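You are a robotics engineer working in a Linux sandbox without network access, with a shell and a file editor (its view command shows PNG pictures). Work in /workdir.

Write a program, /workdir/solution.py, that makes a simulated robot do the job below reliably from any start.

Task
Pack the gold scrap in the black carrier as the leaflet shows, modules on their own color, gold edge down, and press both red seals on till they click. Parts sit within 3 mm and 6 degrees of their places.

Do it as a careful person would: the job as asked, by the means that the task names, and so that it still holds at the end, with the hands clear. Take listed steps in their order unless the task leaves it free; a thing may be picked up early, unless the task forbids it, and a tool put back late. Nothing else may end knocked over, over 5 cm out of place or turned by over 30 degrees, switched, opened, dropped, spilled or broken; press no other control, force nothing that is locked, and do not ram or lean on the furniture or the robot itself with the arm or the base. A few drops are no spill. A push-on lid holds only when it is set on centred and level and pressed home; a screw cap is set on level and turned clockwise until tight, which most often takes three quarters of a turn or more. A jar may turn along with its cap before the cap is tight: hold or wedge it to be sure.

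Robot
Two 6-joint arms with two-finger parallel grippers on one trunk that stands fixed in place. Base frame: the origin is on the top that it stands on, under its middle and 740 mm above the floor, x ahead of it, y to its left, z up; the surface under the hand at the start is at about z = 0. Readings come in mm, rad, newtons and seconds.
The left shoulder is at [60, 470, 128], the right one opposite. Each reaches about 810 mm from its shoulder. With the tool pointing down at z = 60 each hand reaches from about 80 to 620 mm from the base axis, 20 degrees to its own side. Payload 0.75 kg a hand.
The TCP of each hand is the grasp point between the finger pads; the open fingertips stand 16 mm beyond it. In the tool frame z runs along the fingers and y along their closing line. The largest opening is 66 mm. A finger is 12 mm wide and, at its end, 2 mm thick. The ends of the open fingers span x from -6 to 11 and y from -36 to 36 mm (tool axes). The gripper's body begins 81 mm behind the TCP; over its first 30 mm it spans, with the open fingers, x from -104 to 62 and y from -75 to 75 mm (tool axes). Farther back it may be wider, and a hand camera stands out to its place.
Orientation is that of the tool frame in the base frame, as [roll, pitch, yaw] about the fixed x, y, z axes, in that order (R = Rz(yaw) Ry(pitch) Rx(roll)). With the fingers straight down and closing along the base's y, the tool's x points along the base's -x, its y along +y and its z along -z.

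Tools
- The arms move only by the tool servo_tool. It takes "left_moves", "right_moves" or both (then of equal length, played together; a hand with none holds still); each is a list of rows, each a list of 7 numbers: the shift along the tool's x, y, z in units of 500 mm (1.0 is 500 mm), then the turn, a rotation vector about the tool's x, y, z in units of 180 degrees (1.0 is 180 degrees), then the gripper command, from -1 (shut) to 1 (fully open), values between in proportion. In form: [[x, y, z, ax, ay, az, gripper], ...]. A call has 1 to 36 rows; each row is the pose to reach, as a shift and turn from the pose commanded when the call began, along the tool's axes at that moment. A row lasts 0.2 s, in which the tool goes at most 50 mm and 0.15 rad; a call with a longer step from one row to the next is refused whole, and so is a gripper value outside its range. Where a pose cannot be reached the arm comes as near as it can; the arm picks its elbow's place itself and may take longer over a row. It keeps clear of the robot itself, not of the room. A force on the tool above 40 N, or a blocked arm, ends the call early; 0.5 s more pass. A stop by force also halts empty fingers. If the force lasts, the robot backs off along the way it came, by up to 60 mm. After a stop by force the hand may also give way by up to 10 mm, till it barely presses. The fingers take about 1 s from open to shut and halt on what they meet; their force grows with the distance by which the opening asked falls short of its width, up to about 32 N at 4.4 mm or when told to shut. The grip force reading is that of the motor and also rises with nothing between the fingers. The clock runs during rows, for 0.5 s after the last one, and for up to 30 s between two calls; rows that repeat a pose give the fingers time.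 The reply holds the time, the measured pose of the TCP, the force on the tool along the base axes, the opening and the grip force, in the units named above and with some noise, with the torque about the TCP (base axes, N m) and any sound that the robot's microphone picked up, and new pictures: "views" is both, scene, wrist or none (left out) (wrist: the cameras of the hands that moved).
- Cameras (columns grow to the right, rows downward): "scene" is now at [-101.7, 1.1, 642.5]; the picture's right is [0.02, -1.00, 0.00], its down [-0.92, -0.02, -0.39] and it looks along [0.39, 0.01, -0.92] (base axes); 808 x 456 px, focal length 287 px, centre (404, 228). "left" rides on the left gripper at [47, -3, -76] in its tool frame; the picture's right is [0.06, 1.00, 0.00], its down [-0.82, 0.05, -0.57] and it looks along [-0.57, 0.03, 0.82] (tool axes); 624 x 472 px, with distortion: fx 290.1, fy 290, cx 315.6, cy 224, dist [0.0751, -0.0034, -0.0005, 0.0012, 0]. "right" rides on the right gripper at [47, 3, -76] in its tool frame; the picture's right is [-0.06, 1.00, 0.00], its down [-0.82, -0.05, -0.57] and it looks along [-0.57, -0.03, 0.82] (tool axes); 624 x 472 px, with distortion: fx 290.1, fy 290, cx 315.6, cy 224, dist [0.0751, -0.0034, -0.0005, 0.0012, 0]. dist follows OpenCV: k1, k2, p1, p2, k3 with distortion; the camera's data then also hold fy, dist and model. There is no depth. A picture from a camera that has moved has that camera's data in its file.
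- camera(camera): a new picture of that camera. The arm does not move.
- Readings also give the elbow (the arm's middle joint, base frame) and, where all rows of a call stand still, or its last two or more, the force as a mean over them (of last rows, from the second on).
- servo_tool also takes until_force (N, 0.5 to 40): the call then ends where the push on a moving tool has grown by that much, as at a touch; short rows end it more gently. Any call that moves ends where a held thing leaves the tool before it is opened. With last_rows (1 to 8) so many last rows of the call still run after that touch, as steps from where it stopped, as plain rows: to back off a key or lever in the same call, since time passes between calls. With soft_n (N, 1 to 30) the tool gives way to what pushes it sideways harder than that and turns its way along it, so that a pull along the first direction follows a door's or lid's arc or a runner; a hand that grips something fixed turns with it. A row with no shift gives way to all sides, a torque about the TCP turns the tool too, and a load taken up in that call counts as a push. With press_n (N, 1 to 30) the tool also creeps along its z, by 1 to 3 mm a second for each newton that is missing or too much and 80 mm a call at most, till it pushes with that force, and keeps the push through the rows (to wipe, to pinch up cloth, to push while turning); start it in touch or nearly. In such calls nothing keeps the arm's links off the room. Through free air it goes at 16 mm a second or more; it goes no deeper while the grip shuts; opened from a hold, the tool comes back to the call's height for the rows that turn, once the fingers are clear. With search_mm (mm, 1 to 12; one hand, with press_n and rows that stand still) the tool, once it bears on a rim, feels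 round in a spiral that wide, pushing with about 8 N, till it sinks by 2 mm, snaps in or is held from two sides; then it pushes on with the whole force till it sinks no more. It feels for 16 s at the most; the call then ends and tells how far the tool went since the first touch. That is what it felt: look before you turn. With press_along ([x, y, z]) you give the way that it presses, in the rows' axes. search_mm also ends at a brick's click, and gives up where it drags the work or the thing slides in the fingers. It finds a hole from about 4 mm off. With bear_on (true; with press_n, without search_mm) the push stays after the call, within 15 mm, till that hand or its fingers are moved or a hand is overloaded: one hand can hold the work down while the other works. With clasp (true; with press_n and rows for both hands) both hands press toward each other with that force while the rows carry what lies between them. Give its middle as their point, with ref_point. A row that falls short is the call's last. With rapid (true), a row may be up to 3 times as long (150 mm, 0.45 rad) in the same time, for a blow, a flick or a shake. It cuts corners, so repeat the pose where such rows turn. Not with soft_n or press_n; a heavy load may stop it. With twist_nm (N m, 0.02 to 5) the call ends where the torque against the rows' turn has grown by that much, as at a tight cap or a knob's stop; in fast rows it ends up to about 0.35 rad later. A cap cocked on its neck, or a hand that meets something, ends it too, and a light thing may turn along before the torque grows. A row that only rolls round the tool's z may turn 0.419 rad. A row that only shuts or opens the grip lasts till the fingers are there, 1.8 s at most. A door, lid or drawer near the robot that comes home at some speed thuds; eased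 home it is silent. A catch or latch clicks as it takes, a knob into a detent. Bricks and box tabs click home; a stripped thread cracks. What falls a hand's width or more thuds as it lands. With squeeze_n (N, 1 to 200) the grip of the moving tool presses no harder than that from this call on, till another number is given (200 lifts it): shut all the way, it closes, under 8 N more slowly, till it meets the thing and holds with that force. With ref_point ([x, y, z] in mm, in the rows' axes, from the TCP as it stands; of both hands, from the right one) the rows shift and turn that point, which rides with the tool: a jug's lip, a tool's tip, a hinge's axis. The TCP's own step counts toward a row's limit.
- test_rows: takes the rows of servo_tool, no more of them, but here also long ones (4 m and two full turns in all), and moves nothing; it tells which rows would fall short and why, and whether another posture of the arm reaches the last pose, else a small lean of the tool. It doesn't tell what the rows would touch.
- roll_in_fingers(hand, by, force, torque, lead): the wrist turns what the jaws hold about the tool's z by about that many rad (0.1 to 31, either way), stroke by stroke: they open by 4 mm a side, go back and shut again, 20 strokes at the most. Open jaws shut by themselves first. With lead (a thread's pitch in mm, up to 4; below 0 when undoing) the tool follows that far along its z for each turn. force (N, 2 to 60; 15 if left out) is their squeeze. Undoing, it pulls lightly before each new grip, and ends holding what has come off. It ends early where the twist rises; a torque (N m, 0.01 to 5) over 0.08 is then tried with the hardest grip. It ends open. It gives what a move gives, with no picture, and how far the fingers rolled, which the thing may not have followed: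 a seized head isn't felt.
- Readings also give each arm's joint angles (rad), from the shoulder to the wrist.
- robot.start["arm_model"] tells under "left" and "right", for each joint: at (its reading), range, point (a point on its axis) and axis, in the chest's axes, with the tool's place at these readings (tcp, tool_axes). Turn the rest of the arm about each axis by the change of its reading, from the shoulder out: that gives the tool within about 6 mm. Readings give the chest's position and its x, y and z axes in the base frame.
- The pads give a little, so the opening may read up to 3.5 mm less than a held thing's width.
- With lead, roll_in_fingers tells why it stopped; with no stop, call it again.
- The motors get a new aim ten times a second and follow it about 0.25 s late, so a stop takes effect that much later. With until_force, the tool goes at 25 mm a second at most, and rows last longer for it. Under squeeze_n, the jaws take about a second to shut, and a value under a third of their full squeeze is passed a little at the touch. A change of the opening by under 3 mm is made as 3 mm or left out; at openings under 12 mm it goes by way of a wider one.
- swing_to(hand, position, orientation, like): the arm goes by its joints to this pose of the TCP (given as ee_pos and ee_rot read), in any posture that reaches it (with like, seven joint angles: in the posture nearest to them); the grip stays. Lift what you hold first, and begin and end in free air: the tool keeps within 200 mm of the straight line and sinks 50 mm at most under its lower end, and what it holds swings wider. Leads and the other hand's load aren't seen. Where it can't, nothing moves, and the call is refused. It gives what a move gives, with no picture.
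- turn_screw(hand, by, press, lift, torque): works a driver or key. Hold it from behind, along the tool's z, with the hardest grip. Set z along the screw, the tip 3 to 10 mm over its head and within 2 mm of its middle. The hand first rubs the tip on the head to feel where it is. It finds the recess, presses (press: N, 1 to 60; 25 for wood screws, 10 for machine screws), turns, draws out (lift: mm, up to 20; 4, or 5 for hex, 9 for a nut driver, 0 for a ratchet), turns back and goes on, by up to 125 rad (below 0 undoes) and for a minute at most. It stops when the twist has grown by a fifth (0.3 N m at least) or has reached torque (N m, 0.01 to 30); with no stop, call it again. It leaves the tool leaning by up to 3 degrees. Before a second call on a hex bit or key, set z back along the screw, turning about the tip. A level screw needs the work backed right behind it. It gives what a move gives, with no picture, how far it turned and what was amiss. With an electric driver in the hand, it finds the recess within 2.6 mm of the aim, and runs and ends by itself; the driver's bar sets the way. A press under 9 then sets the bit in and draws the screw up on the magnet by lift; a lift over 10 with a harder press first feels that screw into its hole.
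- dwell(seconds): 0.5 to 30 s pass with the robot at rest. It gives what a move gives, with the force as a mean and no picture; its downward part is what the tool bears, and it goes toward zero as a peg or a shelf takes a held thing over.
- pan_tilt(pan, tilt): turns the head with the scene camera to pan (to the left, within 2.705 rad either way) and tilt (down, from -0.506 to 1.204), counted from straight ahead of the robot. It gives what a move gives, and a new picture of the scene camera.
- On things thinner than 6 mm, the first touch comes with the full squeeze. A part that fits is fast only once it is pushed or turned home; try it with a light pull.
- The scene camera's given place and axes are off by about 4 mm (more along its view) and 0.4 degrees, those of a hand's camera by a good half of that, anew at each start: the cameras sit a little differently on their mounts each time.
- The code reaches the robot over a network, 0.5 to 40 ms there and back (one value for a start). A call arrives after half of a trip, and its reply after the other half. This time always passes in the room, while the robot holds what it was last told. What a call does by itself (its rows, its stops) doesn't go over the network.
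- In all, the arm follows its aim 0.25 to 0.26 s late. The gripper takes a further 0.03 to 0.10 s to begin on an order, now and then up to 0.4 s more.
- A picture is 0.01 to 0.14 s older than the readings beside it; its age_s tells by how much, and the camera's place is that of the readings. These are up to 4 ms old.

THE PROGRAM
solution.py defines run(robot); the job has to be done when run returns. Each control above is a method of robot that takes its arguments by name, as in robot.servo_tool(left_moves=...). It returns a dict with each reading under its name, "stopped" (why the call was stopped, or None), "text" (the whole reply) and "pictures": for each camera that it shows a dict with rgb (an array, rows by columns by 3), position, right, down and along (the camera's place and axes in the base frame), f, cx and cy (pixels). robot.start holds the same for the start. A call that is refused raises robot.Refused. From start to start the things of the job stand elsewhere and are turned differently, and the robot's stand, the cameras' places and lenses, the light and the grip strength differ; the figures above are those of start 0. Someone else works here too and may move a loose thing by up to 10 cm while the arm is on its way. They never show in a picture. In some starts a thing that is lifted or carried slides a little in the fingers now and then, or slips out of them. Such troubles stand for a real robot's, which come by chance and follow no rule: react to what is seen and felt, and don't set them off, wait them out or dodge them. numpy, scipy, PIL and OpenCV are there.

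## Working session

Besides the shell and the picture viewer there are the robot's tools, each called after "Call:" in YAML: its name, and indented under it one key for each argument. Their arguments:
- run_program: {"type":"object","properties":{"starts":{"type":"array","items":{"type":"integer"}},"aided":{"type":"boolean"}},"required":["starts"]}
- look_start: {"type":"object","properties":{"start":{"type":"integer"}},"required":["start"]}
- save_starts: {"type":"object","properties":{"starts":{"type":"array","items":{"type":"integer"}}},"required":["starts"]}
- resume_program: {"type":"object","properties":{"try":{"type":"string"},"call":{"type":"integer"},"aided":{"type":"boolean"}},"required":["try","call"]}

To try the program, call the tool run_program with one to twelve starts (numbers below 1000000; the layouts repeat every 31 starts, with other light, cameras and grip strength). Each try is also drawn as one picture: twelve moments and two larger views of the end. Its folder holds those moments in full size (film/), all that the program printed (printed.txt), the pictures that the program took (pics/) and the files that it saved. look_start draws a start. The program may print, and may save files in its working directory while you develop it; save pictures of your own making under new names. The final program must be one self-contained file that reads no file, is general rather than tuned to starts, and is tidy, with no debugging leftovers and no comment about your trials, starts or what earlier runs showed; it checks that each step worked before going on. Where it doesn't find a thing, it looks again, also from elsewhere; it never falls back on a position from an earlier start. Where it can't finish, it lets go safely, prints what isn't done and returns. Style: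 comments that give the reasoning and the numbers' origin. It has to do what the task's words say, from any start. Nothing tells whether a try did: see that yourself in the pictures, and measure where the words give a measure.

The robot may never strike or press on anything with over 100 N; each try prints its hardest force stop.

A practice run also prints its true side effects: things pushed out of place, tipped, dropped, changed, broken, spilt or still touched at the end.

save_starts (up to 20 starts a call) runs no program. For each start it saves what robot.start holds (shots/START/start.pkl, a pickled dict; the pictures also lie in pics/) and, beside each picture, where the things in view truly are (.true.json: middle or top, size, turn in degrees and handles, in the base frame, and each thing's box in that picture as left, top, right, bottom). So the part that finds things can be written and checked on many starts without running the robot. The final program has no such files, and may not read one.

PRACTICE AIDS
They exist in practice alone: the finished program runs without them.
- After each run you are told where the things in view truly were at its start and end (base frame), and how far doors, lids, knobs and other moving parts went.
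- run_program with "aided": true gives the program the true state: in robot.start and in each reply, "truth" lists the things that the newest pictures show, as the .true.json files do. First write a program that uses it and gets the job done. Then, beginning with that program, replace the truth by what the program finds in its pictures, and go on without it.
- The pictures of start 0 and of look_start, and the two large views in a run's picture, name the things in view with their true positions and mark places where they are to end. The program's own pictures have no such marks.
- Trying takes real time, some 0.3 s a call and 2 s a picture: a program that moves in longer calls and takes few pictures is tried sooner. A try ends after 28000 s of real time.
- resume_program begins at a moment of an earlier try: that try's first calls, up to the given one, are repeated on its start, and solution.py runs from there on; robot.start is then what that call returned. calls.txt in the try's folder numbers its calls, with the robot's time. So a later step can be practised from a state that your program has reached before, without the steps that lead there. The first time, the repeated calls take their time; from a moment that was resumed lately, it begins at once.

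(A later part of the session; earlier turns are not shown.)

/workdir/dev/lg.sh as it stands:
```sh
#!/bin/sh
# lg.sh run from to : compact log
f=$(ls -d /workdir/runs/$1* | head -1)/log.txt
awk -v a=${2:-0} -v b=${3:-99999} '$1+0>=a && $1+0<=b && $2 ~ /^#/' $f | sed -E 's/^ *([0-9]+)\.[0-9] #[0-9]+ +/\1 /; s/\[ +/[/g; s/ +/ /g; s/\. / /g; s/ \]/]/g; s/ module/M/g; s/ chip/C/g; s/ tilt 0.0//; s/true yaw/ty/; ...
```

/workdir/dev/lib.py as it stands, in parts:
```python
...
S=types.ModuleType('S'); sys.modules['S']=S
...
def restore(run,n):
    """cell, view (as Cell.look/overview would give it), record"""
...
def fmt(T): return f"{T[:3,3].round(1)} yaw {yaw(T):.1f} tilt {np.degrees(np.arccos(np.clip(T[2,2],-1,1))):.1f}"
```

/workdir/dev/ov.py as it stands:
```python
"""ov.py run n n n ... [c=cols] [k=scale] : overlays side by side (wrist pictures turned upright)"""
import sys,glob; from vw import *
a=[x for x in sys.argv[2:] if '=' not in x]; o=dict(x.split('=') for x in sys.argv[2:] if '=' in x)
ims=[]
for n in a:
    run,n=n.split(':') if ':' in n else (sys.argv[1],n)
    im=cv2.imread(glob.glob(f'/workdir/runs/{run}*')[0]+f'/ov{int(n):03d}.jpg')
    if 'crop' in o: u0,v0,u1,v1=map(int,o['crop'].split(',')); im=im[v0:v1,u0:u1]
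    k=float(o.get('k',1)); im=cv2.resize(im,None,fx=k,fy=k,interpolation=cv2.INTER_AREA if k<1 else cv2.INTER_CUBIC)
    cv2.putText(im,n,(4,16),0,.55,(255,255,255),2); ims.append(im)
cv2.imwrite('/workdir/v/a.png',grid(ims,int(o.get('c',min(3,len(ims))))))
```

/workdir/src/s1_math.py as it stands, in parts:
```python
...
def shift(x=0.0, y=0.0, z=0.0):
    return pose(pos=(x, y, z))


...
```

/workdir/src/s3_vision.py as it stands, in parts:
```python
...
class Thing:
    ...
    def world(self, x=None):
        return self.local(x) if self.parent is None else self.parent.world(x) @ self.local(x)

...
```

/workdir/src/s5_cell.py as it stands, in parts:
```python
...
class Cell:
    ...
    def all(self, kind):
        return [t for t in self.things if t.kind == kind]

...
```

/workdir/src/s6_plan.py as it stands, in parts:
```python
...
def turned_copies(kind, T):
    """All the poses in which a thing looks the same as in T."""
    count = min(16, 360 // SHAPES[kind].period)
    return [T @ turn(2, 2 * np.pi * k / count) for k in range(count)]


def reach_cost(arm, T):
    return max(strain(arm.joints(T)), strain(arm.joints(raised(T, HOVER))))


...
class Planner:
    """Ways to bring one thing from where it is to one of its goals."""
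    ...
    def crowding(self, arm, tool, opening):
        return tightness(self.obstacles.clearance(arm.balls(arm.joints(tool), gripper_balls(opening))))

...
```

View /workdir/v/a.png

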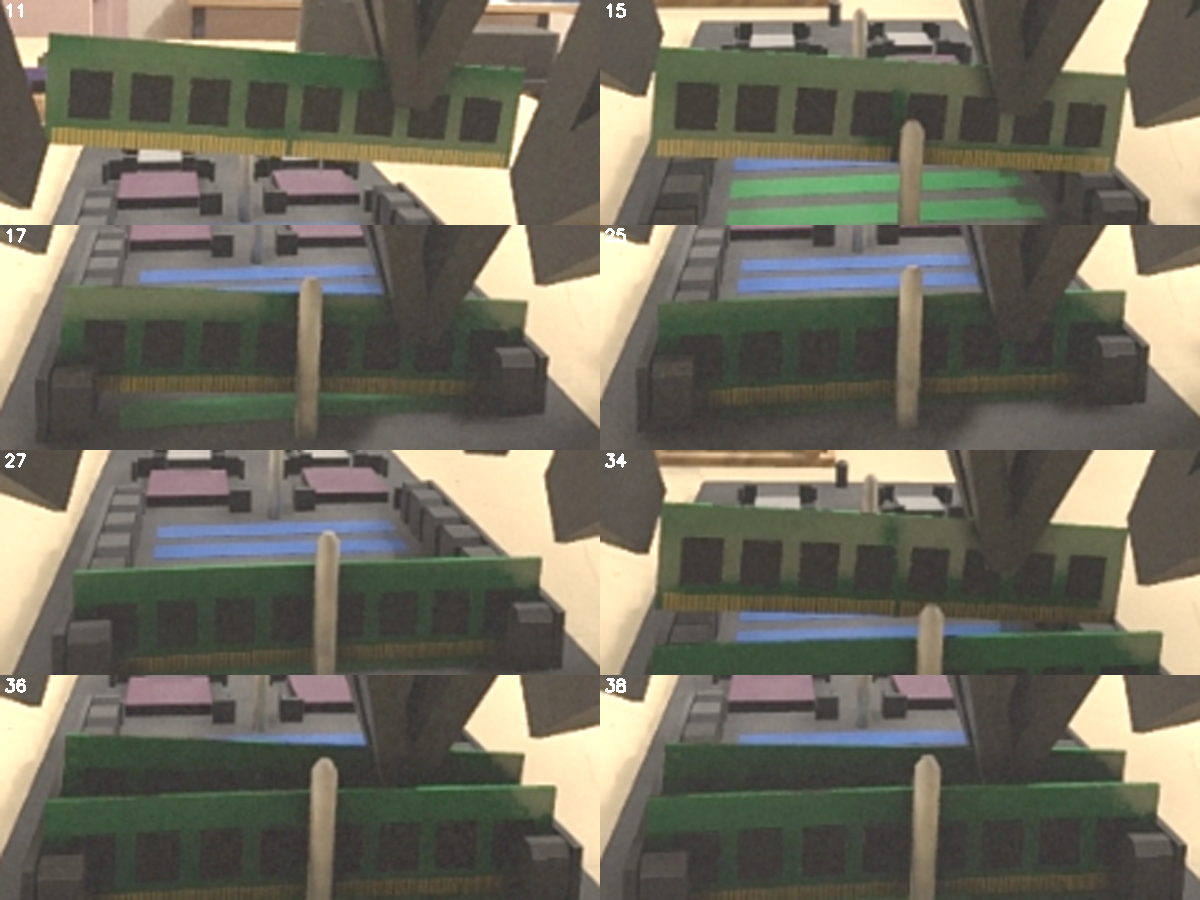

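```bash
cd /workdir/dev && W=170 ./lg.sh 013_start13 498 570 | grep -v "look" | grep -v "ok carrier"
```

```text
498 grip r 66 -> 66.0 F 0.0
498 PACK blueM0 [0 0 8.] yaw 90.0
498 TROUBLE no hand can bring the blueM to its place
498 regroup
498 PACK blueM0 [0 0 8.] yaw 90.0
498 TROUBLE no hand can bring the blueM to its place
498 regroup
498 PACK blueM0 [0 0 8.] yaw 90.0
498 TROUBLE no hand can bring the blueM to its place
498 regroup
498 PACK largeC1 [48 -38 13.4] yaw 0.0
498 take right largeC1 G([0 0 1.] z [0 0 -1.] x [-1 0 -0.])
510 ok largeC1 108/108e7.0s3.1 [430.1 -270.6 16] yaw -0.3 ERR [0.1 -0.6 -0] ty -90.0 tilt 0
511 grip r 60 -> 60.0 F 0.0
513 approach r miss [0.98 0.4 0.93 1.14 2.99 -7.06] lead [-3 -12 8 0 -10 -6.] q2 1.71
516 approach r miss [-0.83 -0.29 -0.29 0.75 -2.45 5.37] lead [-3 -10 4 1 -6 -3.] q2 1.73
519 grip r 0 -> 47.8 F 32.8
520 ok largeC1 85/94e6.2s1.0 88/95e6.4s0.6 [430.1 -271.9 72.9] yaw 0.1 tilt 0.2 nudge [-0.93 -0.03 -0.64 -0.1 -0.31 0.13] ERR [1.1 0.2 0.9] ty -90.0 tilt 0
520 insert right [48 -38 13.4] yaw 180.0
526 post_watcher right [176.7 -100.8 7.4] yaw 90.8 tilt 0.7
527 ok largeC1 79/94e5.3s0.3 78/94e5.3s0.2 [178.7 -100 52.6] yaw 90.6 tilt 1.1 nudge [-0.97 -0.03 -0.6 -0.08 -0.36 0.16] ERR [0.7 3.9 -6.4] ty 1.0 tilt 1
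527 ok largeC1 45/65e3.1s0.7 46/60e3.7s0.8 [178.6 -100.2 52.7] yaw 90.6 tilt 1.1 nudge [-0.93 -0.03 -0.66 -0.06 -0.46 0.17] ERR [0.5 3.7 -6.3] ty 1.0 tilt 1
530 approach r miss [0.21 -1.37 0.7 -4.07 1.16 2.76] lead [-1 -7 3 1 -12 1.] q2 1.89
530 ok largeC1 78/95e5.3s0.6 77/94e5.3s0.1 [176.5 -101.8 21.8] yaw 91.2 tilt 0.3 nudge [-0.98 -0.03 -0.56 -0.09 -0.37 0.16] ERR [0.5 4.2 -6.2] ty 1.0 tilt 0
530 ok largeC1 78/108e4.9s0.6 75/108e4.8s0.4 [176.5 -101.8 21.8] yaw 91.1 tilt 0.4 nudge [-1.01 -0.02 -0.58 -0.08 -0.45 0.16] ERR [0.5 4.2 -6.2] ty 1.0 tilt 0
534 approach r miss [-0.01 -0.1 -0.61 3.06 1.38 -6.51] lead [-1 -7 1 -1 -9 -1.] q2 1.90
534 ok largeC1 78/95e5.3s0.3 73/94e5.1s0.2 [177 -101.3 14] yaw 90.6 tilt 0.6 nudge [-0.99 -0.02 -0.54 -0.09 -0.37 0.16] ERR [1 4.7 -6] ty 1.0 tilt 0
534 ok largeC1 81/108e5.0s1.6 82/108e5.0s0.6 [177 -101.1 13.7] yaw 90.6 tilt 0.9 nudge [-1.15 -0.02 -0.3 -0.08 -0.67 0.16] ERR [1 4.8 -6.3] ty 1.0 tilt 0
538 approach r miss [0.14 0.39 0.07 2.43 1.71 -1.23] lead [0 -7 1 -3 -8 -0.] q2 1.89
538 ok largeC1 68/95e5.0s0.6 67/94e5.0s0.1 [176.7 -99 14.5] yaw 91.0 tilt 0.5 nudge [-1.04 -0.02 -0.44 -0.06 -0.51 0.15] ERR [0.6 4.9 -6.5] ty 1.0 tilt 0
538 ok largeC1 86/108e5.0s0.4 87/108e5.1s0.3 [176.6 -98.9 14.3] yaw 91.0 tilt 0.6 nudge [-1.06 -0.02 -0.41 -0.05 -0.61 0.16] ERR [0.6 5.1 -6.7] ty 1.0 tilt 0
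541 approach r miss [-0.76 0.16 -0.26 0.54 -4.07 5.48] lead [-1 -7 0 -1 -7 -0.] q2 1.90
544 approach r miss [-0.7 -0.14 -0.27 1.28 0.93 -1.57] lead [-2 -6 -1 -1 -6 -1.] q2 1.90
547 approach r miss [-0.17 -0.34 -0.15 0.02 -1.11 -1.58] lead [-2 -6 -2 -1 -5 -2.] q2 1.90
547 ok largeC1 51/96e3.9s5.0 77/95e5.3s0.7 [176.9 -100.7 11.5] yaw 90.9 tilt 0.9 nudge [-0.91 -0.03 2.01 -0.07 0.73 0.12] ERR [0.9 5.4 -6.5] ty 1.0 tilt 1
547 ok largeC1 78/107e5.0s1.5 79/107e5.0s0.4 [176.9 -100.5 11.1] yaw 90.9 tilt 0.5 nudge [-1.07 -0.02 2.28 -0.06 0.18 0.11] ERR [0.8 5.6 -6.9] ty 1.0 tilt 1
550 approach r miss [-0.2 0.4 0.85 -2.31 0.34 3.45] lead [-3 -6 0 -1 -8 -1.] q2 1.90
550 ok largeC1 70/95e5.2s0.7 69/95e5.2s0.2 [176.6 -100.1 14.9] yaw 91.2 tilt 0.4 nudge [-1 -0.02 2.16 -0.01 0.45 0.08] ERR [0.5 5.9 -7.1] ty 1.0 tilt 0
550 ok largeC1 79/108e5.1s0.8 79/108e5.0s0.4 [176.5 -100.1 14.9] yaw 91.3 tilt 0.5 nudge [-1 -0.02 2.09 0 0.25 0.08] ERR [0.5 5.9 -7.1] ty 1.0 tilt 0
550 lower right [48 -38 13.4] yaw 180.0 [48 -38 20.7] yaw 180.0 tilt 0.0 [0 0 1.]
552 ok largeC1 72/96e4.4s2.2 78/96e5.2s0.6 [177 -100.1 10] yaw 91.3 tilt 1.3 nudge [-1.43 -0.01 1.86 0.03 -0.34 0.06] ERR [1 5.8 -7] ty 1.0 tilt 4
552 ok largeC1 51/107e3.4s1.1 75/107e4.8s0.7 [176.7 -99.6 10.1] yaw 91.3 tilt 5.2 nudge [-1.18 0 1.7 0.07 -4.36 0.09] ERR [0.7 6 -7] ty 1.0 tilt 4
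552 misfit [-0.1 0.7 2.9] z [5 4.9 0.8 1] F [-1.3, -3.3, 8.9] w 47.8 aim-q [0.1 -0.6 -3.6]
554 ok largeC1 77/91e5.3s0.8 80/92e5.4s0.4 [176.9 -99.6 8.9] yaw 91.3 tilt 5.8 nudge [-1.54 -0.04 1.67 0.12 -4.68 0.13] ERR [0.8 6 -7.1] ty 1.0 tilt 6
554 ok largeC1 74/107e4.3s1.8 76/107e4.4s0.4 [176.9 -99.4 9.3] yaw 91.3 tilt 6.0 nudge [-1.37 -0.04 1.34 0.17 -4.96 0.15] ERR [0.8 6.2 -6.7] ty 1.0 tilt 6
554 misfit [0 0.9 2.2] z [4.7 4.4 -0.4 -0] F [-0.7, -1.2, 14.3] w 47.8 aim-q [0.4 -1.9 -4.8]
556 ok largeC1 73/91e5.1s0.8 79/92e5.2s0.3 [177 -99.5 9.2] yaw 91.3 tilt 6.2 nudge [-1.37 -0.05 1.52 0.2 -4.86 0.15] ERR [1 6.1 -6.9] ty 1.0 tilt 6
556 ok largeC1 80/107e4.7s0.9 73/107e4.2s0.3 [177 -99.4 9.4] yaw 91.3 tilt 6.3 nudge [-1.29 -0.05 1.34 0.23 -4.95 0.16] ERR [0.9 6.2 -6.7] ty 1.0 tilt 6
556 misfit [0.1 0.8 2.2] z [4.9 4.6 -0.4 -0.1] F [-0.6, -1.3, 15.6] w 47.8 aim-q [0.3 -3.4 -6]
557 ok largeC1 72/91e5.1s1.0 78/92e5.2s0.4 [177.1 -99.5 9.2] yaw 91.2 tilt 6.4 nudge [-1.36 -0.04 1.51 0.25 -4.68 0.14] ERR [1 6 -6.9] ty 1.0 tilt 6
557 ok largeC1 76/107e4.5s1.2 74/108e4.2s0.3 [177 -99.4 9.5] yaw 91.2 tilt 6.5 nudge [-1.26 -0.04 1.25 0.24 -4.73 0.14] ERR [1 6.2 -6.6] ty 1.0 tilt 6
557 misfit [0.1 0.8 2.3] z [5.1 4.7 -0.4 -0] F [0.1, 0.5, 13.8] w 47.8 aim-q [0.1 -4.6 -6.1]
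559 ok largeC1 75/91e5.2s1.2 76/92e5.2s0.5 [177.1 -99.5 9.2] yaw 91.2 tilt 6.4 nudge [-1.32 -0.04 1.48 0.26 -4.48 0.12] ERR [1.1 6.1 -6.9] ty 1.0 tilt 6
559 ok largeC1 80/107e4.8s0.9 78/108e4.6s0.3 [177.1 -99.4 9.4] yaw 91.2 tilt 6.4 nudge [-1.25 -0.03 1.29 0.26 -4.48 0.13] ERR [1 6.1 -6.6] ty 1.0 tilt 6
559 misfit [0.1 0.8 2.2] z [5 4.5 -0.5 -0.1] F [0.3, 1.7, 13.1] w 47.8 aim-q [0 -5.8 -6.1]
561 ok largeC1 69/91e5.1s2.0 77/92e5.3s0.5 [177.4 -99.2 8.4] yaw 91.1 tilt 5.8 nudge [-1.34 -0.03 1.44 0.28 -3.72 0.13] ERR [1.3 6.3 -7.7] ty 1.0 tilt 4
561 ok largeC1 66/106e4.5s1.5 66/107e4.5s0.3 [177.3 -99.4 8.7] yaw 91.1 tilt 5.6 nudge [-1.21 -0.03 1.14 0.28 -3.52 0.13] ERR [1.3 6.3 -6.3] ty 1.0 tilt 4
561 misfit [0.3 0.9 1.6] z [3.9 3.5 -0.8 -0.4] F [1.1, 3.6, 10.5] w 47.8 aim-q [-0.4 -7.1 -5.2]
562 ok largeC1 56/92e4.1s1.8 73/92e5.1s0.7 [177.2 -100.3 7.6] yaw 90.9 tilt 2.0 nudge [-1.04 -0.03 1.28 0.26 0.26 0.21] ERR [1.1 5.5 -7.4] ty 1.0 tilt 2
562 ok largeC1 74/100e4.8s1.0 74/100e4.8s0.4 [177.3 -100.1 7.7] yaw 90.9 tilt 2.3 nudge [-1.02 -0.02 1.16 0.27 0.03 0.21] ERR [1.2 5.8 -7.3] ty 1.0 tilt 2
562 misfit [0.2 0.5 0.6] z [1.5 1.1 -0.3 0.1] F [1.7, 5.4, 9.9] w 47.8 aim-q [-0.6 -7.5 -5.1]
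562 release right
565 grip r 60 -> 59.8 F 0.1
568 grip r 66 -> 65.8 F 0.1
568 ok largeC1 93/104e5.9s0.8 [177.7 -101.6 6.6] yaw 91.1 tilt 1.1 ERR [0.6 5.5 -7.4] ty 1.0 tilt 0
568 ok largeC1 87/100e5.8s2.8 [177.5 -101.1 7.2] yaw 91.1 tilt 0.8 ERR [0.4 5.9 -6.8] ty 1.0 tilt 0
568 misfit [0.4 0 -0] z [0.1 -0.3 -0.1 0.3] 
568 PACK largeC0 [48 38 13.4] yaw 0.0
568 take right largeC0 G([0 0 1.] z [0 0 -1.] x [-1 0 -0.])
```

```bash
cd /workdir/dev && W=230 ./lg.sh 013_start13 1075 1114 | grep -v "look" | grep -v "ok carrier" | tail -22; grep -n "!!" ../runs/013_start13/log.txt | cut -c1-420; grep -n "!!" ../runs/013_start0/log.txt | cut -c1-420
```

```text
1108 !! servo_tool None ['heard: snap', 'stops so far: 2, the hardest at 46 N']
1108 ok seal1 13/14e3.6s3.1 12/12e4.0s1.2 [214 -205.3 8.8] yaw -89.3 tilt 11.0 nudge [-1.99 0.07 -7.46 0.15 -17.14 0.02] ERR [0.4 1.1 -4.1] ty 148.0 tilt 0
1108 FAIL seal1 0/31e0.0s0.0 0/31e0.0s0.0 [214 -205.3 8.7] yaw -89.3 tilt 11.0 nudge [-1.99 0.07 -7.46 0.15 -17.14 0.02] ERR [0.4 1.1 -4.1] ty 148.0 tilt 0
1108 release right
1110 !! servo_tool stopped in row 1 (right hand): the force on the tool passed its limit at 48 N (the readings are from after the stop); the commanded pose is now the measured one ['stops so far: 3, the hardest at 48 N', 'stopped 
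1110 TROUBLE the right arm was stopped: stopped in row 1 (right hand): the force on the tool passed its limit at 48 N (the readings are from after the stop); the commanded pose is now the measured one
1110 regroup
1111 !! servo_tool None ['stops so far: 3, the hardest at 48 N']
1111 PACK seal1 [152 0 12.] yaw 0.0
1111 insert right [152 0 12.] yaw 0.0
1112 !! servo_tool None ['stops so far: 3, the hardest at 48 N']
1112 post_watcher right [215.8 -204.1 9.6] yaw -88.9 tilt 0.2
1113 !! servo_tool None ['stops so far: 3, the hardest at 48 N']
1113 FAIL carrier0 1/49e0.0s0.0 2/54e0.1s4.0 [212.9 -52.1 -2.3] yaw -88.9 tilt 0.2 ERR [1.8 2.9 -37.3] ty -88.0 tilt 12
1113 ok seal1 6/14e1.7s0.6 26/26e4.0s2.8 [215.7 -206.2 71.8] yaw -89.2 tilt 3.9 nudge [0.42 -0.45 -11.28 0.1 -12.92 -0.03] ERR [-0.8 0 1.1] ty 140.0 tilt 11
1113 FAIL carrier0 2/63e0.0s0.7 9/63e0.3s2.8 [212.9 -52.1 -2.3] yaw -88.9 tilt 0.2 ERR [1.8 2.9 -37.3] ty -88.0 tilt 12
1113 FAIL seal1 8/37e0.6s1.4 4/30e0.6s2.9 [215.7 -206.2 71.8] yaw -89.2 tilt 3.9 nudge [0.42 -0.45 -11.28 0.1 -12.92 -0.03] ERR [-0.8 0 1.1] ty 140.0 tilt 12
1113 TROUBLE the carrier is not where it was
1113 regroup
1113 PACK seal1 [152 0 12.] yaw 0.0
1113 find carrier0 [212.91 -52.13 -2.29]
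1113 park left
1732:1015.1 #945    !! servo_tool None ['heard: snap']
1740:1016.8 #948    !! servo_tool stopped in row 1 (left hand): the force on the tool passed its limit at 46 N (the readings are from after the stop); the commanded pose is now the measured one ['stops so far: 1, the hardest at 46 N', 'stopped in row 1 (left hand): the force on the tool passed its limit at 46 N (the readings are from after the stop); the commanded pose is now the measured one']
1743:1018.4 #949    !! servo_tool None ['heard: pop', 'stops so far: 1, the hardest at 46 N']
1746:1019.4 #950    !! servo_tool None ['stops so far: 1, the hardest at 46 N']
1748:1020.4 #951    !! servo_tool None ['stops so far: 1, the hardest at 46 N']
1755:1023.6 #954    !! servo_tool None ['stops so far: 1, the hardest at 46 N']
1763:1027.0 #957    !! servo_tool None ['stops so far: 1, the hardest at 46 N']
1771:1030.4 #960    !! servo_tool None ['stops so far: 1, the hardest at 46 N']
1773:1033.2 #961    !! servo_tool None ['stops so far: 1, the hardest at 46 N']
1781:1035.0 #964    !! servo_tool None ['stops so far: 1, the hardest at 46 N']
1782:1036.8 #965    !! servo_tool stopped in row 7 (left hand): the force on the tool passed its limit at 41 N (the readings are from after the stop); the commanded pose is now the measured one ['heard: snap', 'stops so far: 2, the hardest at 46 N', 'stopped in row 7 (left hand): the force on the tool passed its limit at 41 N (the readings are from after the stop); the commanded pose is now the measured one']
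1790:1038.2 #968    !! servo_tool None ['stops so far: 2, the hardest at 46 N']
1791:1039.2 #969    !! servo_tool None ['stops so far: 2, the hardest at 46 N']
1793:1040.9 #970    !! servo_tool None ['stops so far: 2, the hardest at 46 N']
1794:1042.1 #971    !! servo_tool None ['stops so far: 2, the hardest at 46 N']
1806:1048.0 #974    !! servo_tool None ['stops so far: 2, the hardest at 46 N']
1807:1048.8 #975    !! swing_to None ['stops so far: 2, the hardest at 46 N']
1808:1053.7 #976    !! servo_tool None ['stops so far: 2, the hardest at 46 N']
1809:1057.9 #977    !! servo_tool None ['stops so far: 2, the hardest at 46 N']
1810:1059.0 #978    !! servo_tool None ['stops so far: 2, the hardest at 46 N']
1813:1060.5 #980    !! servo_tool None ['stops so far: 2, the hardest at 46 N']
1815:1063.1 #981    !! servo_tool None ['stops so far: 2, the hardest at 46 N']
1817:1065.8 #982    !! servo_tool None ['stops so far: 2, the hardest at 46 N']
1819:1066.8 #983    !! servo_tool None ['stops so far: 2, the hardest at 46 N']
1820:1067.9 #984    !! servo_tool None ['stops so far: 2, the hardest at 46 N']
1822:1069.7 #985    !! servo_tool None ['stops so far: 2, the hardest at 46 N']
1826:1075.5 #987    !! servo_tool None ['stops so far: 2, the hardest at 46 N']
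1827:1079.6 #988    !! servo_tool None ['stops so far: 2, the hardest at 46 N']
1828:1082.8 #989    !! servo_tool None ['stops so far: 2, the hardest at 46 N']
1830:1087.0 #990    !! servo_tool None ['stops so far: 2, the hardest at 46 N']
1831:1088.2 #991    !! servo_tool None ['stops so far: 2, the hardest at 46 N']
1838:1091.3 #994    !! servo_tool None ['stops so far: 2, the hardest at 46 N']
1846:1094.6 #997    !! servo_tool None ['stops so far: 2, the hardest at 46 N']
1848:1097.4 #998    !! servo_tool None ['stops so far: 2, the hardest at 46 N']
1856:1100.8 #1001    !! servo_tool None ['stops so far: 2, the hardest at 46 N']
1864:1104.1 #1004    !! servo_tool None ['stops so far: 2, the hardest at 46 N']
1872:1105.8 #1007    !! servo_tool None ['stops so far: 2, the hardest at 46 N']
1873:1108.4 #1008    !! servo_tool None ['heard: snap', 'stops so far: 2, the hardest at 46 N']
1881:1110.0 #1011    !! servo_tool stopped in row 1 (right hand): the force on the tool passed its limit at 48 N (the readings are from after the stop); the commanded pose is now the measured one ['stops so far: 3, the hardest at 48 N', 'stopped in row 1 (right hand): the force on the tool passed its limit at 48 N (the readings are from after the stop); the commanded pose is now the measured one']
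1884:1111.5 #1012    !! servo_tool None ['stops so far: 3, the hardest at 48 N']
1887:1112.5 #1013    !! servo_tool None ['stops so far: 3, the hardest at 48 N']
1889:1113.5 #1014    !! servo_tool None ['stops so far: 3, the hardest at 48 N']
1901:1118.7 #1017    !! servo_tool None ['stops so far: 3, the hardest at 48 N']
1902:1119.6 #1018    !! servo_tool None ['stops so far: 3, the hardest at 48 N']
1903:1120.4 #1019    !! swing_to None ['stops so far: 3, the hardest at 48 N']
1909:1133.1 #1022    !! servo_tool None ['stops so far: 3, the hardest at 48 N']
1910:1133.9 #1023    !! servo_tool None ['stops so far: 3, the hardest at 48 N']
1913:1137.6 #1025    !! servo_tool None ['stops so far: 3, the hardest at 48 N']
1916:1141.4 #1027    !! servo_tool None ['stops so far: 3, the hardest at 48 N']
1919:1145.5 #1029    !! servo_tool None ['stops so far: 3, the hardest at 48 N']
1922:1149.2 #1031    !! servo_tool None ['stops so far: 3, the hardest at 48 N']
1925:1151.7 #1033    !! servo_tool None ['stops so far: 3, the hardest at 48 N']
1928:1154.9 #1035    !! servo_tool None ['left hand out of reach, approached as far as the arm can: row 8 (row 8: the arm would meet the other arm; short by 16.0 mm and 0.035 rad)', 'stops so far: 3, the hardest at 48 N']
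1931:1159.0 #1037    !! servo_tool None ['left hand out of reach, approached as far as the arm can: row 8 (row 8: joint 5 at its end (1 is at the shoulder); short by 32.0 mm and 0.052 rad)', 'stops so far: 3, the hardest at 48 N']
1932:1160.1 #1038    !! servo_tool None ['stops so far: 3, the hardest at 48 N']
1935:1162.4 #1040    !! servo_tool None ['left hand out of reach, approached as far as the arm can: row 3 (row 3: joint 5 at its end (1 is at the shoulder); short by 7.0 mm and 0.017 rad)', 'stops so far: 3, the hardest at 48 N']
1938:1164.1 #1042    !! servo_tool None ['left hand out of reach, approached as far as the arm can: row 1 (row 1: joint 5 at its end (1 is at the shoulder); short by 29.0 mm and 0.087 rad)', 'stops so far: 3, the hardest at 48 N']
1941:1165.2 #1044    !! servo_tool None ['left hand out of reach, approached as far as the arm can: row 1 (row 1: joint 5 at its end (1 is at the shoulder); short by 38.0 mm and 0.07 rad)', 'stops so far: 3, the hardest at 48 N']
1944:1167.0 #1046    !! servo_tool None ['left hand out of reach, approached as far as the arm can: row 1 (row 1: joint 5 at its end (1 is at the shoulder); short by 39.0 mm and 0.017 rad)', 'stops so far: 3, the hardest at 48 N']
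1945:1168.1 #1047    !! servo_tool None ['stops so far: 3, the hardest at 48 N']
1951:1170.4 #1049    !! servo_tool None ['left hand out of reach, approached as far as the arm can: row 4 (row 4: joint 5 at its end (1 is at the shoulder); short by 20.0 mm and 0.017 rad)', 'stops so far: 3, the hardest at 48 N']
1955:1171.5 #1051    !! servo_tool None ['left hand out of reach, approached as far as the arm can: row 1 (row 1: joint 5 at its end (1 is at the shoulder); short by 30.0 mm and 0.07 rad)', 'stops so far: 3, the hardest at 48 N']
1956:1175.7 #1052    !! servo_tool None ['stops so far: 3, the hardest at 48 N']
1957:1178.7 #1053    !! servo_tool None ['stops so far: 3, the hardest at 48 N']
1960:1181.8 #1055    !! servo_tool None ['stops so far: 3, the hardest at 48 N']
1963:1183.2 #1057    !! servo_tool None ['left hand out of reach, approached as far as the arm can: row 3 (row 3: the arm is stretched; short by 35.0 mm and 0.105 rad)', 'stops so far: 3, the hardest at 48 N']
1969:1184.9 #1059    !! servo_tool None ['stops so far: 3, the hardest at 48 N']
1970:1186.2 #1060    !! servo_tool None ['heard: thud', 'stops so far: 3, the hardest at 48 N']
1972:1188.0 #1061    !! servo_tool None ['stops so far: 3, the hardest at 48 N']
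1973:1189.1 #1062    !! servo_tool None ['stops so far: 3, the hardest at 48 N']
1976:1190.6 #1063    !! servo_tool None ['left hand out of reach, approached as far as the arm can: row 2 (row 2: the arm is stretched; short by 11.0 mm and 0.035 rad)', 'stops so far: 3, the hardest at 48 N']
1977:1192.5 #1064    !! servo_tool None ['stops so far: 3, the hardest at 48 N']
1978:1194.6 #1065    !! swing_to None ['stops so far: 3, the hardest at 48 N']
1980:1198.8 #1066    !! servo_tool None ['stops so far: 3, the hardest at 48 N']
1981:1201.6 #1067    !! servo_tool None ['stops so far: 3, the hardest at 48 N']
1982:1202.3 #1068    !! swing_to None ['stops so far: 3, the hardest at 48 N']
```

```bash
cd /workdir/dev && W=170 ./lg.sh 013_start13 765 852 | grep -v "look" | grep -v "ok carrier" | awk 'NR<12 || NR>38' | head -48
```

```text
765 grip r 66 -> 65.8 F 0.1
765 ok smallC1 75/76e7.8s1.0 [254.6 -160.3 8.6] yaw 90.8 tilt 1.7 ERR [1.6 1.8 -5.4] ty 1.0 tilt 0
765 ok smallC1 62/72e6.6s1.4 [254.3 -159.4 8.8] yaw 90.7 tilt 1.0 ERR [1.3 2.7 -5.2] ty 1.0 tilt 0
765 misfit [0.6 -0.6 -0.5] z [-1 -0.6 0.1 -0.3] 
765 PACK bar0 [-50 0 38.] yaw 0.0
765 take right bar0 G([0 0 5.] z [-0.17 0 -0.98] x [-0.98 0 0.17])
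768 ok bar0 116/116e6.8s2.1 [396.1 -129.3 -0] yaw 51.8 ERR [2.1 -2.3 -0.2] ty 52.0 tilt 0
770 grip r 34 -> 33.8 F 0.1
772 approach r miss [-0.83 1.94 -2.46 0.24 1.23 3.72] lead [-6 -13 2 -1 -2 -2.] q2 1.21
775 approach r miss [0.32 -1.09 0.73 0.63 -4.45 -4.92] lead [-5 -9 -2 0 1 -5.] q2 1.23
777 grip r 0 -> 14.9 F 32.2
832 ok bar0 87/94e4.7s0.9 88/94e4.7s0.7 [212.7 -12.1 51.7] yaw -89.9 tilt 0.4 nudge [-0.09 0 1.05 -0.04 0.24 0.07] ERR [1.7 -0.1 -3.5] ty -90.0 tilt 1
832 lower left [-50 0 38.] yaw 0.0 [-50 0 56.] yaw 0.0 tilt 0.0 [0 0 1.]
834 FAIL carrier0 10/90e1.4s10.9 4/75e0.9s3.3 [213.6 -62.2 -3.5] yaw -89.4 tilt 0.4 ERR [1.4 0.7 -3.5] ty -89.0 tilt 0
834 ok bar0 84/86e5.6s1.1 83/85e5.6s0.4 [213.8 -13.8 40.2] yaw -89.3 tilt 0.7 nudge [-0.13 -0.01 1.06 -0.01 0.52 0.09] ERR [1.7 0.2 -3] ty -89.0 tilt 1
834 ok bar0 103/112e5.6s1.3 101/113e5.6s0.6 [213.7 -14 39.5] yaw -89.3 tilt 0.6 nudge [-0.13 -0.01 1.18 -0.02 0.55 0.09] ERR [1.6 0 -3.7] ty -89.0 tilt 1
834 misfit [0.9 -1.1 4.9] z [5.4 5.4 4.3 4.3] F [-0.9, 6.4, 12.4] w 14.9 aim-q [-1 1.2 -6.1]
836 FAIL carrier0 16/61e2.6s4.0 9/72e1.9s2.7 [213.5 -62.8 -3.5] yaw -89.4 tilt 0.4 ERR [1.3 0.1 -3.5] ty -89.0 tilt 0
836 ok bar0 81/85e5.3s0.7 82/85e5.3s0.4 [213.7 -14 39.5] yaw -89.3 tilt 0.8 nudge [-0.11 -0.01 1.11 0 0.57 0.1] ERR [1.6 0 -3.7] ty -89.0 tilt 1
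836 ok bar0 103/113e5.6s0.8 103/113e5.6s0.5 [213.5 -14.1 39.3] yaw -89.3 tilt 0.8 nudge [-0.14 -0.01 1.2 -0.01 0.59 0.11] ERR [1.4 -0.1 -3.9] ty -89.0 tilt 1
836 misfit [0.9 -1 4.7] z [5.4 5.5 4 3.9] F [0.3, 1.6, 10.1] w 14.9 aim-q [-2.3 2.9 -5.9]
838 FAIL carrier0 13/58e2.2s3.2 13/68e1.9s2.9 [213.4 -63.1 -3.5] yaw -89.4 tilt 0.4 ERR [1.2 -0.2 -3.5] ty -89.0 tilt 0
838 ok bar0 83/85e5.4s0.7 83/85e5.4s0.4 [213.5 -14.1 39.4] yaw -89.2 tilt 1.1 nudge [-0.13 0 1.14 0.01 0.58 0.12] ERR [1.3 0 -3.8] ty -89.0 tilt 1
838 ok bar0 101/113e5.5s0.8 103/114e5.5s0.4 [213.3 -14.2 39.2] yaw -89.3 tilt 1.1 nudge [-0.17 0 1.23 0.01 0.57 0.12] ERR [1.2 -0.1 -4] ty -89.0 tilt 1
838 misfit [0.7 -0.8 4.6] z [5.5 5.6 3.7 3.6] F [1.2, -0.1, 8.7] w 14.9 aim-q [-3.3 4.2 -6]
839 FAIL carrier0 14/60e1.8s2.9 16/102e2.6s4.4 [213.4 -63.4 -3.5] yaw -89.4 tilt 0.4 ERR [1.2 -0.4 -3.5] ty -89.0 tilt 0
839 ok bar0 82/85e5.4s0.7 82/85e5.4s0.3 [213.2 -14.1 39.4] yaw -89.1 tilt 1.4 nudge [-0.08 0 1.15 0.03 0.57 0.13] ERR [1.1 0 -3.8] ty -89.0 tilt 1
839 ok bar0 103/114e5.5s0.9 103/114e5.5s0.4 [213.1 -14.3 39.2] yaw -89.2 tilt 1.3 nudge [-0.13 0 1.24 0.02 0.6 0.14] ERR [1 -0.2 -4] ty -89.0 tilt 1
839 misfit [0.5 -0.7 4.6] z [5.8 5.9 3.5 3.3] F [1.1, -1.0, 8.5] w 14.9 aim-q [-4.2 5.4 -6]
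841 FAIL carrier0 16/62e2.5s2.8 11/59e0.9s3.2 [213.4 -63.6 -3.5] yaw -89.4 tilt 0.4 ERR [1.2 -0.6 -3.5] ty -89.0 tilt 0
841 ok bar0 83/85e5.5s0.4 83/85e5.5s0.2 [212.9 -14.2 39.4] yaw -88.9 tilt 1.5 nudge [-0.14 0 1.18 0.04 0.58 0.14] ERR [0.8 0 -3.8] ty -89.0 tilt 1
841 ok bar0 104/114e5.6s1.0 104/114e5.6s0.5 [212.8 -14.4 39.2] yaw -89.0 tilt 1.5 nudge [-0.19 0 1.28 0.04 0.62 0.14] ERR [1.7 -0.2 -4] ty -89.0 tilt 1
841 misfit [0.3 -0.7 4.7] z [6 6.2 3.3 3.2] F [2.7, -3.1, 7.6] w 14.9 aim-q [-4.7 6.5 -6]
843 FAIL carrier0 15/40e1.7s4.4 11/79e0.8s2.8 [213.3 -63.7 -3.5] yaw -89.4 tilt 0.4 ERR [1.1 -0.7 -3.5] ty -89.0 tilt 0
843 ok bar0 81/85e5.4s0.7 81/85e5.4s0.2 [212.3 -12.8 38.3] yaw -89.1 tilt 1.4 nudge [-0.13 0 1.21 0.05 0.59 0.15] ERR [1.2 -0.7 -3.9] ty -89.0 tilt 1
843 ok bar0 105/115e5.5s1.3 105/115e5.5s0.5 [212.1 -13.1 38.3] yaw -89.2 tilt 1.4 nudge [-0.23 0 1.27 0.06 0.62 0.15] ERR [1 -1 -3.9] ty -89.0 tilt 1
843 misfit [-0.3 0.7 3.8] z [5 5.1 2.6 2.4] F [2.3, -4.7, 7.1] w 14.9 aim-q [-4.5 6.1 -5]
844 FAIL carrier0 15/40e1.7s4.6 9/81e1.6s4.0 [213.2 -63.8 -3.5] yaw -89.4 tilt 0.4 ERR [1.1 -0.8 -3.5] ty -89.0 tilt 0
844 ok bar0 83/85e5.5s0.4 83/85e5.5s0.1 [211.9 -13 38.5] yaw -89.3 tilt 1.4 nudge [-0.16 0 1.22 0.06 0.59 0.15] ERR [0.8 -0.9 -3.7] ty -89.0 tilt 1
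844 ok bar0 106/115e5.5s0.6 106/115e5.5s0.3 [211.8 -13.1 38.3] yaw -89.4 tilt 1.3 nudge [-0.18 0 1.3 0.06 0.64 0.15] ERR [0.7 -1 -3.9] ty -89.0 tilt 1
844 misfit [-0.6 0.8 3.7] z [4.9 5 2.6 2.5] F [1.1, -1.4, 8.2] w 14.9 aim-q [-3.6 5.3 -6.1]
846 FAIL carrier0 15/39e1.7s4.4 11/81e2.0s4.1 [213.2 -63.9 -3.5] yaw -89.4 tilt 0.4 ERR [1 -0.9 -3.5] ty -89.0 tilt 0
846 ok bar0 81/85e5.0s0.3 81/85e5.0s0.1 [211.8 -13.1 38.3] yaw -89.4 tilt 1.4 nudge [-0.18 0 1.25 0.07 0.62 0.16] ERR [0.6 -0.9 -3.9] ty -89.0 tilt 1
846 ok bar0 107/115e5.5s0.4 107/115e5.5s0.3 [211.7 -13.1 38.2] yaw -89.4 tilt 1.4 nudge [-0.2 0 1.29 0.07 0.63 0.16] ERR [0.6 -1 -4] ty -89.0 tilt 1
846 misfit [-0.7 0.9 3.7] z [4.8 4.9 2.6 2.4] F [2.0, -1.0, 5.5] w 14.9 aim-q [-2.6 4.1 -5.9]
849 TROUBLE the bar does not go down into its place
849 regroup
849 PACK bar0 [-50 0 38.] yaw 0.0
```

```bash
cd /workdir/dev && grep -B6 -m1 "PACK lid0" ../runs/013_start13/log.txt | grep look; grep -B8 -m1 "PACK blue module0" ../runs/013_start13/log.txt | grep look; grep -E "PACK|TROUBLE|END" ../runs/013_start0/log.txt | cut -c1-90 | awk '{$2="";print}' | sed -E 's/ +/ /g; s/yaw.*//; s/the //; s/does not go down into its place/NOTDOWN/' | uniq | tr '\n' ';' | cut -c1-3000; cat t3.py
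```

```text
 940.2 #916   look 469 right
37.7 PACK green module2 [-100. 0. 8.] ;87.2 TROUBLE green module NOTDOWN;87.2 PACK green module2 [-100. 0. 8.] ;114.9 TROUBLE green module NOTDOWN;114.9 PACK green module2 [-100. 0. 8.] ;139.6 TROUBLE green module NOTDOWN;144.3 PACK green module1 [-80. 0. 8.] ;210.6 TROUBLE right hand does not settle where it should;213.3 PACK green module1 [-80. 0. 8.] ;266.4 TROUBLE green module NOTDOWN;268.2 PACK green module1 [-80. 0. 8.] ;270.6 TROUBLE carrier is not where it was;279.9 PACK green module0 [-60. 0. 8.] ;361.9 TROUBLE green module NOTDOWN;361.9 PACK green module0 [-60. 0. 8.] ;407.7 TROUBLE green module NOTDOWN;407.7 PACK green module0 [-60. 0. 8.] ;435.6 TROUBLE green module NOTDOWN;440.4 PACK blue module2 [-40. 0. 8.] ;483.7 TROUBLE blue module NOTDOWN;483.7 PACK blue module2 [-40. 0. 8.] ;509.3 TROUBLE blue module NOTDOWN;509.3 PACK blue module2 [-40. 0. 8.] ;550.5 TROUBLE blue module NOTDOWN;555.5 PACK blue module1 [-20. 0. 8.] ;555.5 TROUBLE no hand can bring blue module to its place;555.5 PACK blue module1 [-20. 0. 8.] ;555.5 TROUBLE no hand can bring blue module to its place;555.5 PACK blue module1 [-20. 0. 8.] ;555.5 TROUBLE no hand can bring blue module to its place;555.5 PACK blue module0 [0. 0. 8.] ;610.9 PACK large chip1 [ 48. -38. 13.4] ;672.2 PACK large chip0 [48. 38. 13.4] ;748.3 TROUBLE carrier is not where it was;750.7 PACK large chip0 [48. 38. 13.4] ;789.6 PACK small chip0 [ 99. -38. 13.4] ;835.6 TROUBLE small chip NOTDOWN;837.2 PACK small chip0 [ 99. -38. 13.4] ;873.9 PACK small chip1 [99. 38. 13.4] ;909.8 PACK bar0 [-50. 0. 38.] ;909.8 TROUBLE no hand can bring bar to its place;909.8 PACK bar0 [-50. 0. 38.] ;909.8 TROUBLE no hand can bring bar to its place;909.8 PACK bar0 [-50. 0. 38.] ;909.8 TROUBLE no hand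 can bring bar to its place;909.8 PACK lid0 [0. 0. 8.] ;973.6 TROUBLE lid NOTDOWN;973.6 PACK lid0 [0. 0. 8.] ;1007.9 TROUBLE lid NOTDOWN;1007.9 PACK lid0 [0. 0. 8.] ;1018.8 TROUBLE carrier is not where it was;1024.2 PACK seal1 [-152. 0. 12.] ;1045.1 TROUBLE no hand camera can get a view of place;1114.9 PACK seal0 [152. 0. 12.] ;1114.9 TROUBLE no hand can bring seal to its place;1146.8 PACK seal0 [152. 0. 12.] ;1146.8 TROUBLE no hand can bring seal to its place;1146.8 PACK seal0 [152. 0. 12.] ;1146.8 TROUBLE no hand can bring seal to its place;1187.2 END real 1802 cpu 605 [('left', array([ 21., -1., -6., -51., 8., 91.]), a;
"""planner on all layouts, from the truth"""
from lib import *
class Fake: pass
def cell_of(s):
    d,truth=shot(s); r=Fake(); r.start=d; c=S.Cell(r)
    mods=sorted([o for o in truth if 'module' in o['name']],key=lambda o:o['centre'][1])
    for i,o in enumerate(mods): c.things.append(S.Thing(c.kalman,S.MODULES['BGBGGB'[i]=='B'],S.shift(*o['centre'][:2],8)))
    c.fixtures.append((S.shift(*np.mean([o['centre'][:2] for o in mods],0)),S.SHAPES['rack'].boxes))
    for o in truth:
        k=NAMES.get(o['name'])
        if k in (None,'module'): continue
        T=S.shift(*o['centre'][:2],16 if 'chip' in k else 0)@S.turn(2,o['yaw']*S.DEG)
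        if k=='leaflet': T=T@S.turn(2,np.pi/2)@S.shift(-96.5)
        if k=='carrier' and 0: pass
        c.things.append(S.Thing(c.kalman,k,T))
        if 'chip' in k: c.fixtures.append((S.shift(*T[:2,3]),np.array([[0,0,2,40,45,2],[0,0,8,11,11,7.5]])))
    c.carrier=c.all('carrier')[0]
    return c
def seats(k):
    if k in S.MODULES: return [S.shift(x,0,8)@S.turn(2,np.pi/2) for x in S.SLOT_X.reshape(2,3)[S.MODULES.index(k)]]
    if k in S.PAD_X: return [S.shift(S.PAD_X[k],s*38,13.45) for s in (-1,1)]
    return {'bar':[S.shift(-50,0,38)],'lid':[S.shift(z=8)],'seal':[S.shift(s*152,0,12) for s in (-1,1)]}[k]
def lean(g): return np.degrees(np.arctan2(g.T[2,0],-g.T[2,2]))
if __name__=='__main__':
  for s in map(int,sys.argv[1:]):
    c=cell_of(s); line=f'{s:2d}'; t0=time.time()
    for k in (*S.MODULES,'large chip','small chip','bar','lid','seal'):
        line+=' |'
        for th,seat in zip(c.all(k),seats(k)):
            P=S.Planner(c,th); goals=S.turned_copies(k,c.carrier.world()@seat)
            d=P.direct(th.world(),goals); txt=f'{d[1].side[0]}{d[0]:.0f}/{lean(d[2]):.0f}' if d else '-'
            if not d or d[0]>6:
                h=P.handover(th.world(),goals) if k in S.MODULES else P.relay(th.world(),goals)
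                txt+=(f'H{h[0]:.0f}' if h else 'H!!')
            line+=' '+txt
            th.put(seat,S.FIXED,c.carrier)
    print(line,f'{time.time()-t0:.0f}s',flush=True)
```

```bash
cd /workdir/dev && cat > t6.py <<'E'
from lib import *
c,v,d=restore('013_start13',469)
for t in c.things: print(t.kind,fmt(t.world()),t.packed)
th=c.all('lid')[0]; P=S.Planner(c,th); goals=S.turned_copies('lid',c.carrier.world()@S.shift(z=8))
for arm in c.arms:
    for g in P.grasps:
        a=S.reach_cost(arm,th.world()@g.T); b=[S.reach_cost(arm,G@g.T) for G in goals]
        if a<np.inf or min(b)<np.inf:
            print(arm.side,g.T[:3,2].round(1),g.T[0,0].round(1),round(a,1),np.round(b,1),round(P.crowding(arm,th.world()@g.T,34),1),[round(P.crowding(arm,G@g.T,34),1) for G in goals])
E
python3 t6.py | cut -c1-120; grep "^13\|^ 0" ../v/plan.txt; python3 ov.py 013_start0 1 c=1
```

```text
carrier [212.6 -60.6  -2.8] yaw -89.4 tilt 0.4 False
leaflet [507.7 -82.8   0.1] yaw -0.1 tilt 0.0 False
lid [314.1 278.5   0. ] yaw 0.7 tilt 0.0 False
bar [211.1 -10.5  36. ] yaw -89.3 tilt 0.9 False
seal [332.9   0.9   0. ] yaw 0.0 tilt 0.0 False
seal [ 580.8 -326.     0. ] yaw 0.2 tilt 0.0 False
large chip [ 250.7 -108.5   10.8] yaw 90.6 tilt 1.4 True
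large chip [ 175.4 -108.9   10.4] yaw 90.5 tilt 0.9 True
blue module [ 284.9 -436.1    8. ] yaw -0.6 tilt 0.0 True
green module [212.3  -0.9   4.1] yaw -178.8 tilt 0.6 True
blue module [212.7 -36.   85.6] yaw 1.7 tilt 4.7 True
green module [211.8  19.    3.9] yaw -178.8 tilt 0.7 True
green module [211.6  39.1   5.7] yaw 0.1 tilt 4.1 True
blue module [212.  -18.6  85.4] yaw -177.9 tilt 4.3 True
small chip [ 175.6 -159.5   10.7] yaw -89.2 tilt 2.3 True
small chip [ 252.1 -159.9   10.7] yaw 90.4 tilt 1.3 True
left [ 0.6  0.  -0.8] -0.8 0.1 [ 0. inf] 0 [inf, inf]
left [ 0.5  0.  -0.9] -0.9 0.0 [ 0. inf] 0 [inf, inf]
left [ 0.3  0.  -0.9] -0.9 0.0 [ 0. inf] 0 [inf, inf]
left [ 0.2  0.  -1. ] -1.0 0.0 [ 0. inf] 0 [inf, np.float64(0.9)]
left [ 0.  0. -1.] -1.0 0.0 [2.8 2.2] 0 [inf, inf]
left [-0.2  0.  -1. ] -1.0 0.0 [inf 0.2] 0 [np.float64(1.3), inf]
left [-0.3  0.  -0.9] -0.9 0.0 [inf  0.] 0 [inf, inf]
left [-0.5  0.  -0.9] -0.9 0.0 [inf  0.] 0 [inf, inf]
left [-0.6  0.  -0.8] -0.8 0.0 [inf  0.] 0 [inf, inf]
left [-0.6  0.  -0.8] 0.8 0.0 [inf  0.] 0 [inf, inf]
left [-0.5  0.  -0.9] 0.9 0.0 [inf  0.] 0 [inf, inf]
left [-0.3  0.  -0.9] 0.9 0.0 [inf  0.] 0 [inf, inf]
left [-0.2  0.  -1. ] 1.0 0.0 [inf  0.] 0 [np.float64(0.9), inf]
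left [-0.  0. -1.] 1.0 0.0 [2.2 2.8] 0 [inf, inf]
left [ 0.2 -0.  -1. ] 1.0 0.0 [0.2 inf] 0 [inf, np.float64(1.3)]
left [ 0.3 -0.  -0.9] 0.9 0.0 [ 0. inf] 0 [inf, inf]
left [ 0.5 -0.  -0.9] 0.9 0.0 [ 0. inf] 0 [inf, inf]
left [ 0.6 -0.  -0.8] 0.8 0.1 [ 0. inf] 0 [inf, inf]
right [ 0.6  0.  -0.8] -0.8 inf [inf 0.1] 0 [inf, 0]
right [ 0.5  0.  -0.9] -0.9 inf [1.4 0. ] 0 [inf, 0]
right [ 0.3  0.  -0.9] -0.9 inf [0.4 0. ] 0 [inf, 0]
right [ 0.2  0.  -1. ] -1.0 inf [0.2 0. ] 0 [inf, np.float64(1.7)]
right [ 0.  0. -1.] -1.0 inf [0. 0.] 0 [inf, inf]
right [-0.2  0.  -1. ] -1.0 inf [0. 0.] 0 [np.float64(1.8), inf]
right [-0.3  0.  -0.9] -0.9 inf [0. 0.] inf [0, inf]
right [-0.5  0.  -0.9] -0.9 inf [0.  1.7] inf [0, inf]
right [-0.6  0.  -0.8] -0.8 inf [0.1 inf] inf [0, inf]
right [-0.6  0.  -0.8] 0.8 inf [0.1 inf] inf [0, inf]
right [-0.5  0.  -0.9] 0.9 inf [0.  1.4] inf [0, inf]
right [-0.3  0.  -0.9] 0.9 inf [0.  0.4] 1.2 [0, inf]
right [-0.2  0.  -1. ] 1.0 inf [0.  0.2] 0 [np.float64(1.7), inf]
right [-0.  0. -1.] 1.0 inf [0. 0.] 0 [inf, inf]
right [ 0.2 -0.  -1. ] 1.0 inf [0. 0.] 0 [inf, np.float64(1.8)]
right [ 0.3 -0.  -0.9] 0.9 inf [0. 0.] 0 [inf, 0]
right [ 0.5 -0.  -0.9] 0.9 inf [1.7 0. ] 0 [inf, 0]
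right [ 0.6 -0.  -0.8] 0.8 inf [inf 0.1] 0 [inf, 0]
 0 | r0/-0 r0/-0 r0/-0 | r1/-0 r0/-0 r0/-0 | r0/-0 r0/-0 | r0/-0 r0/-0 | l3/-30 | l1/20 | l0/-10 r0/-10 3s
13 | r0/-0 r0/-0 r0/-0 | r1/-0 r0/-0 r0/-0 | r0/-0 r0/-0 | r0/-0 r0/-0 | r0/-0 | l0/-10 | l1/-10 r0/-10 2s
```

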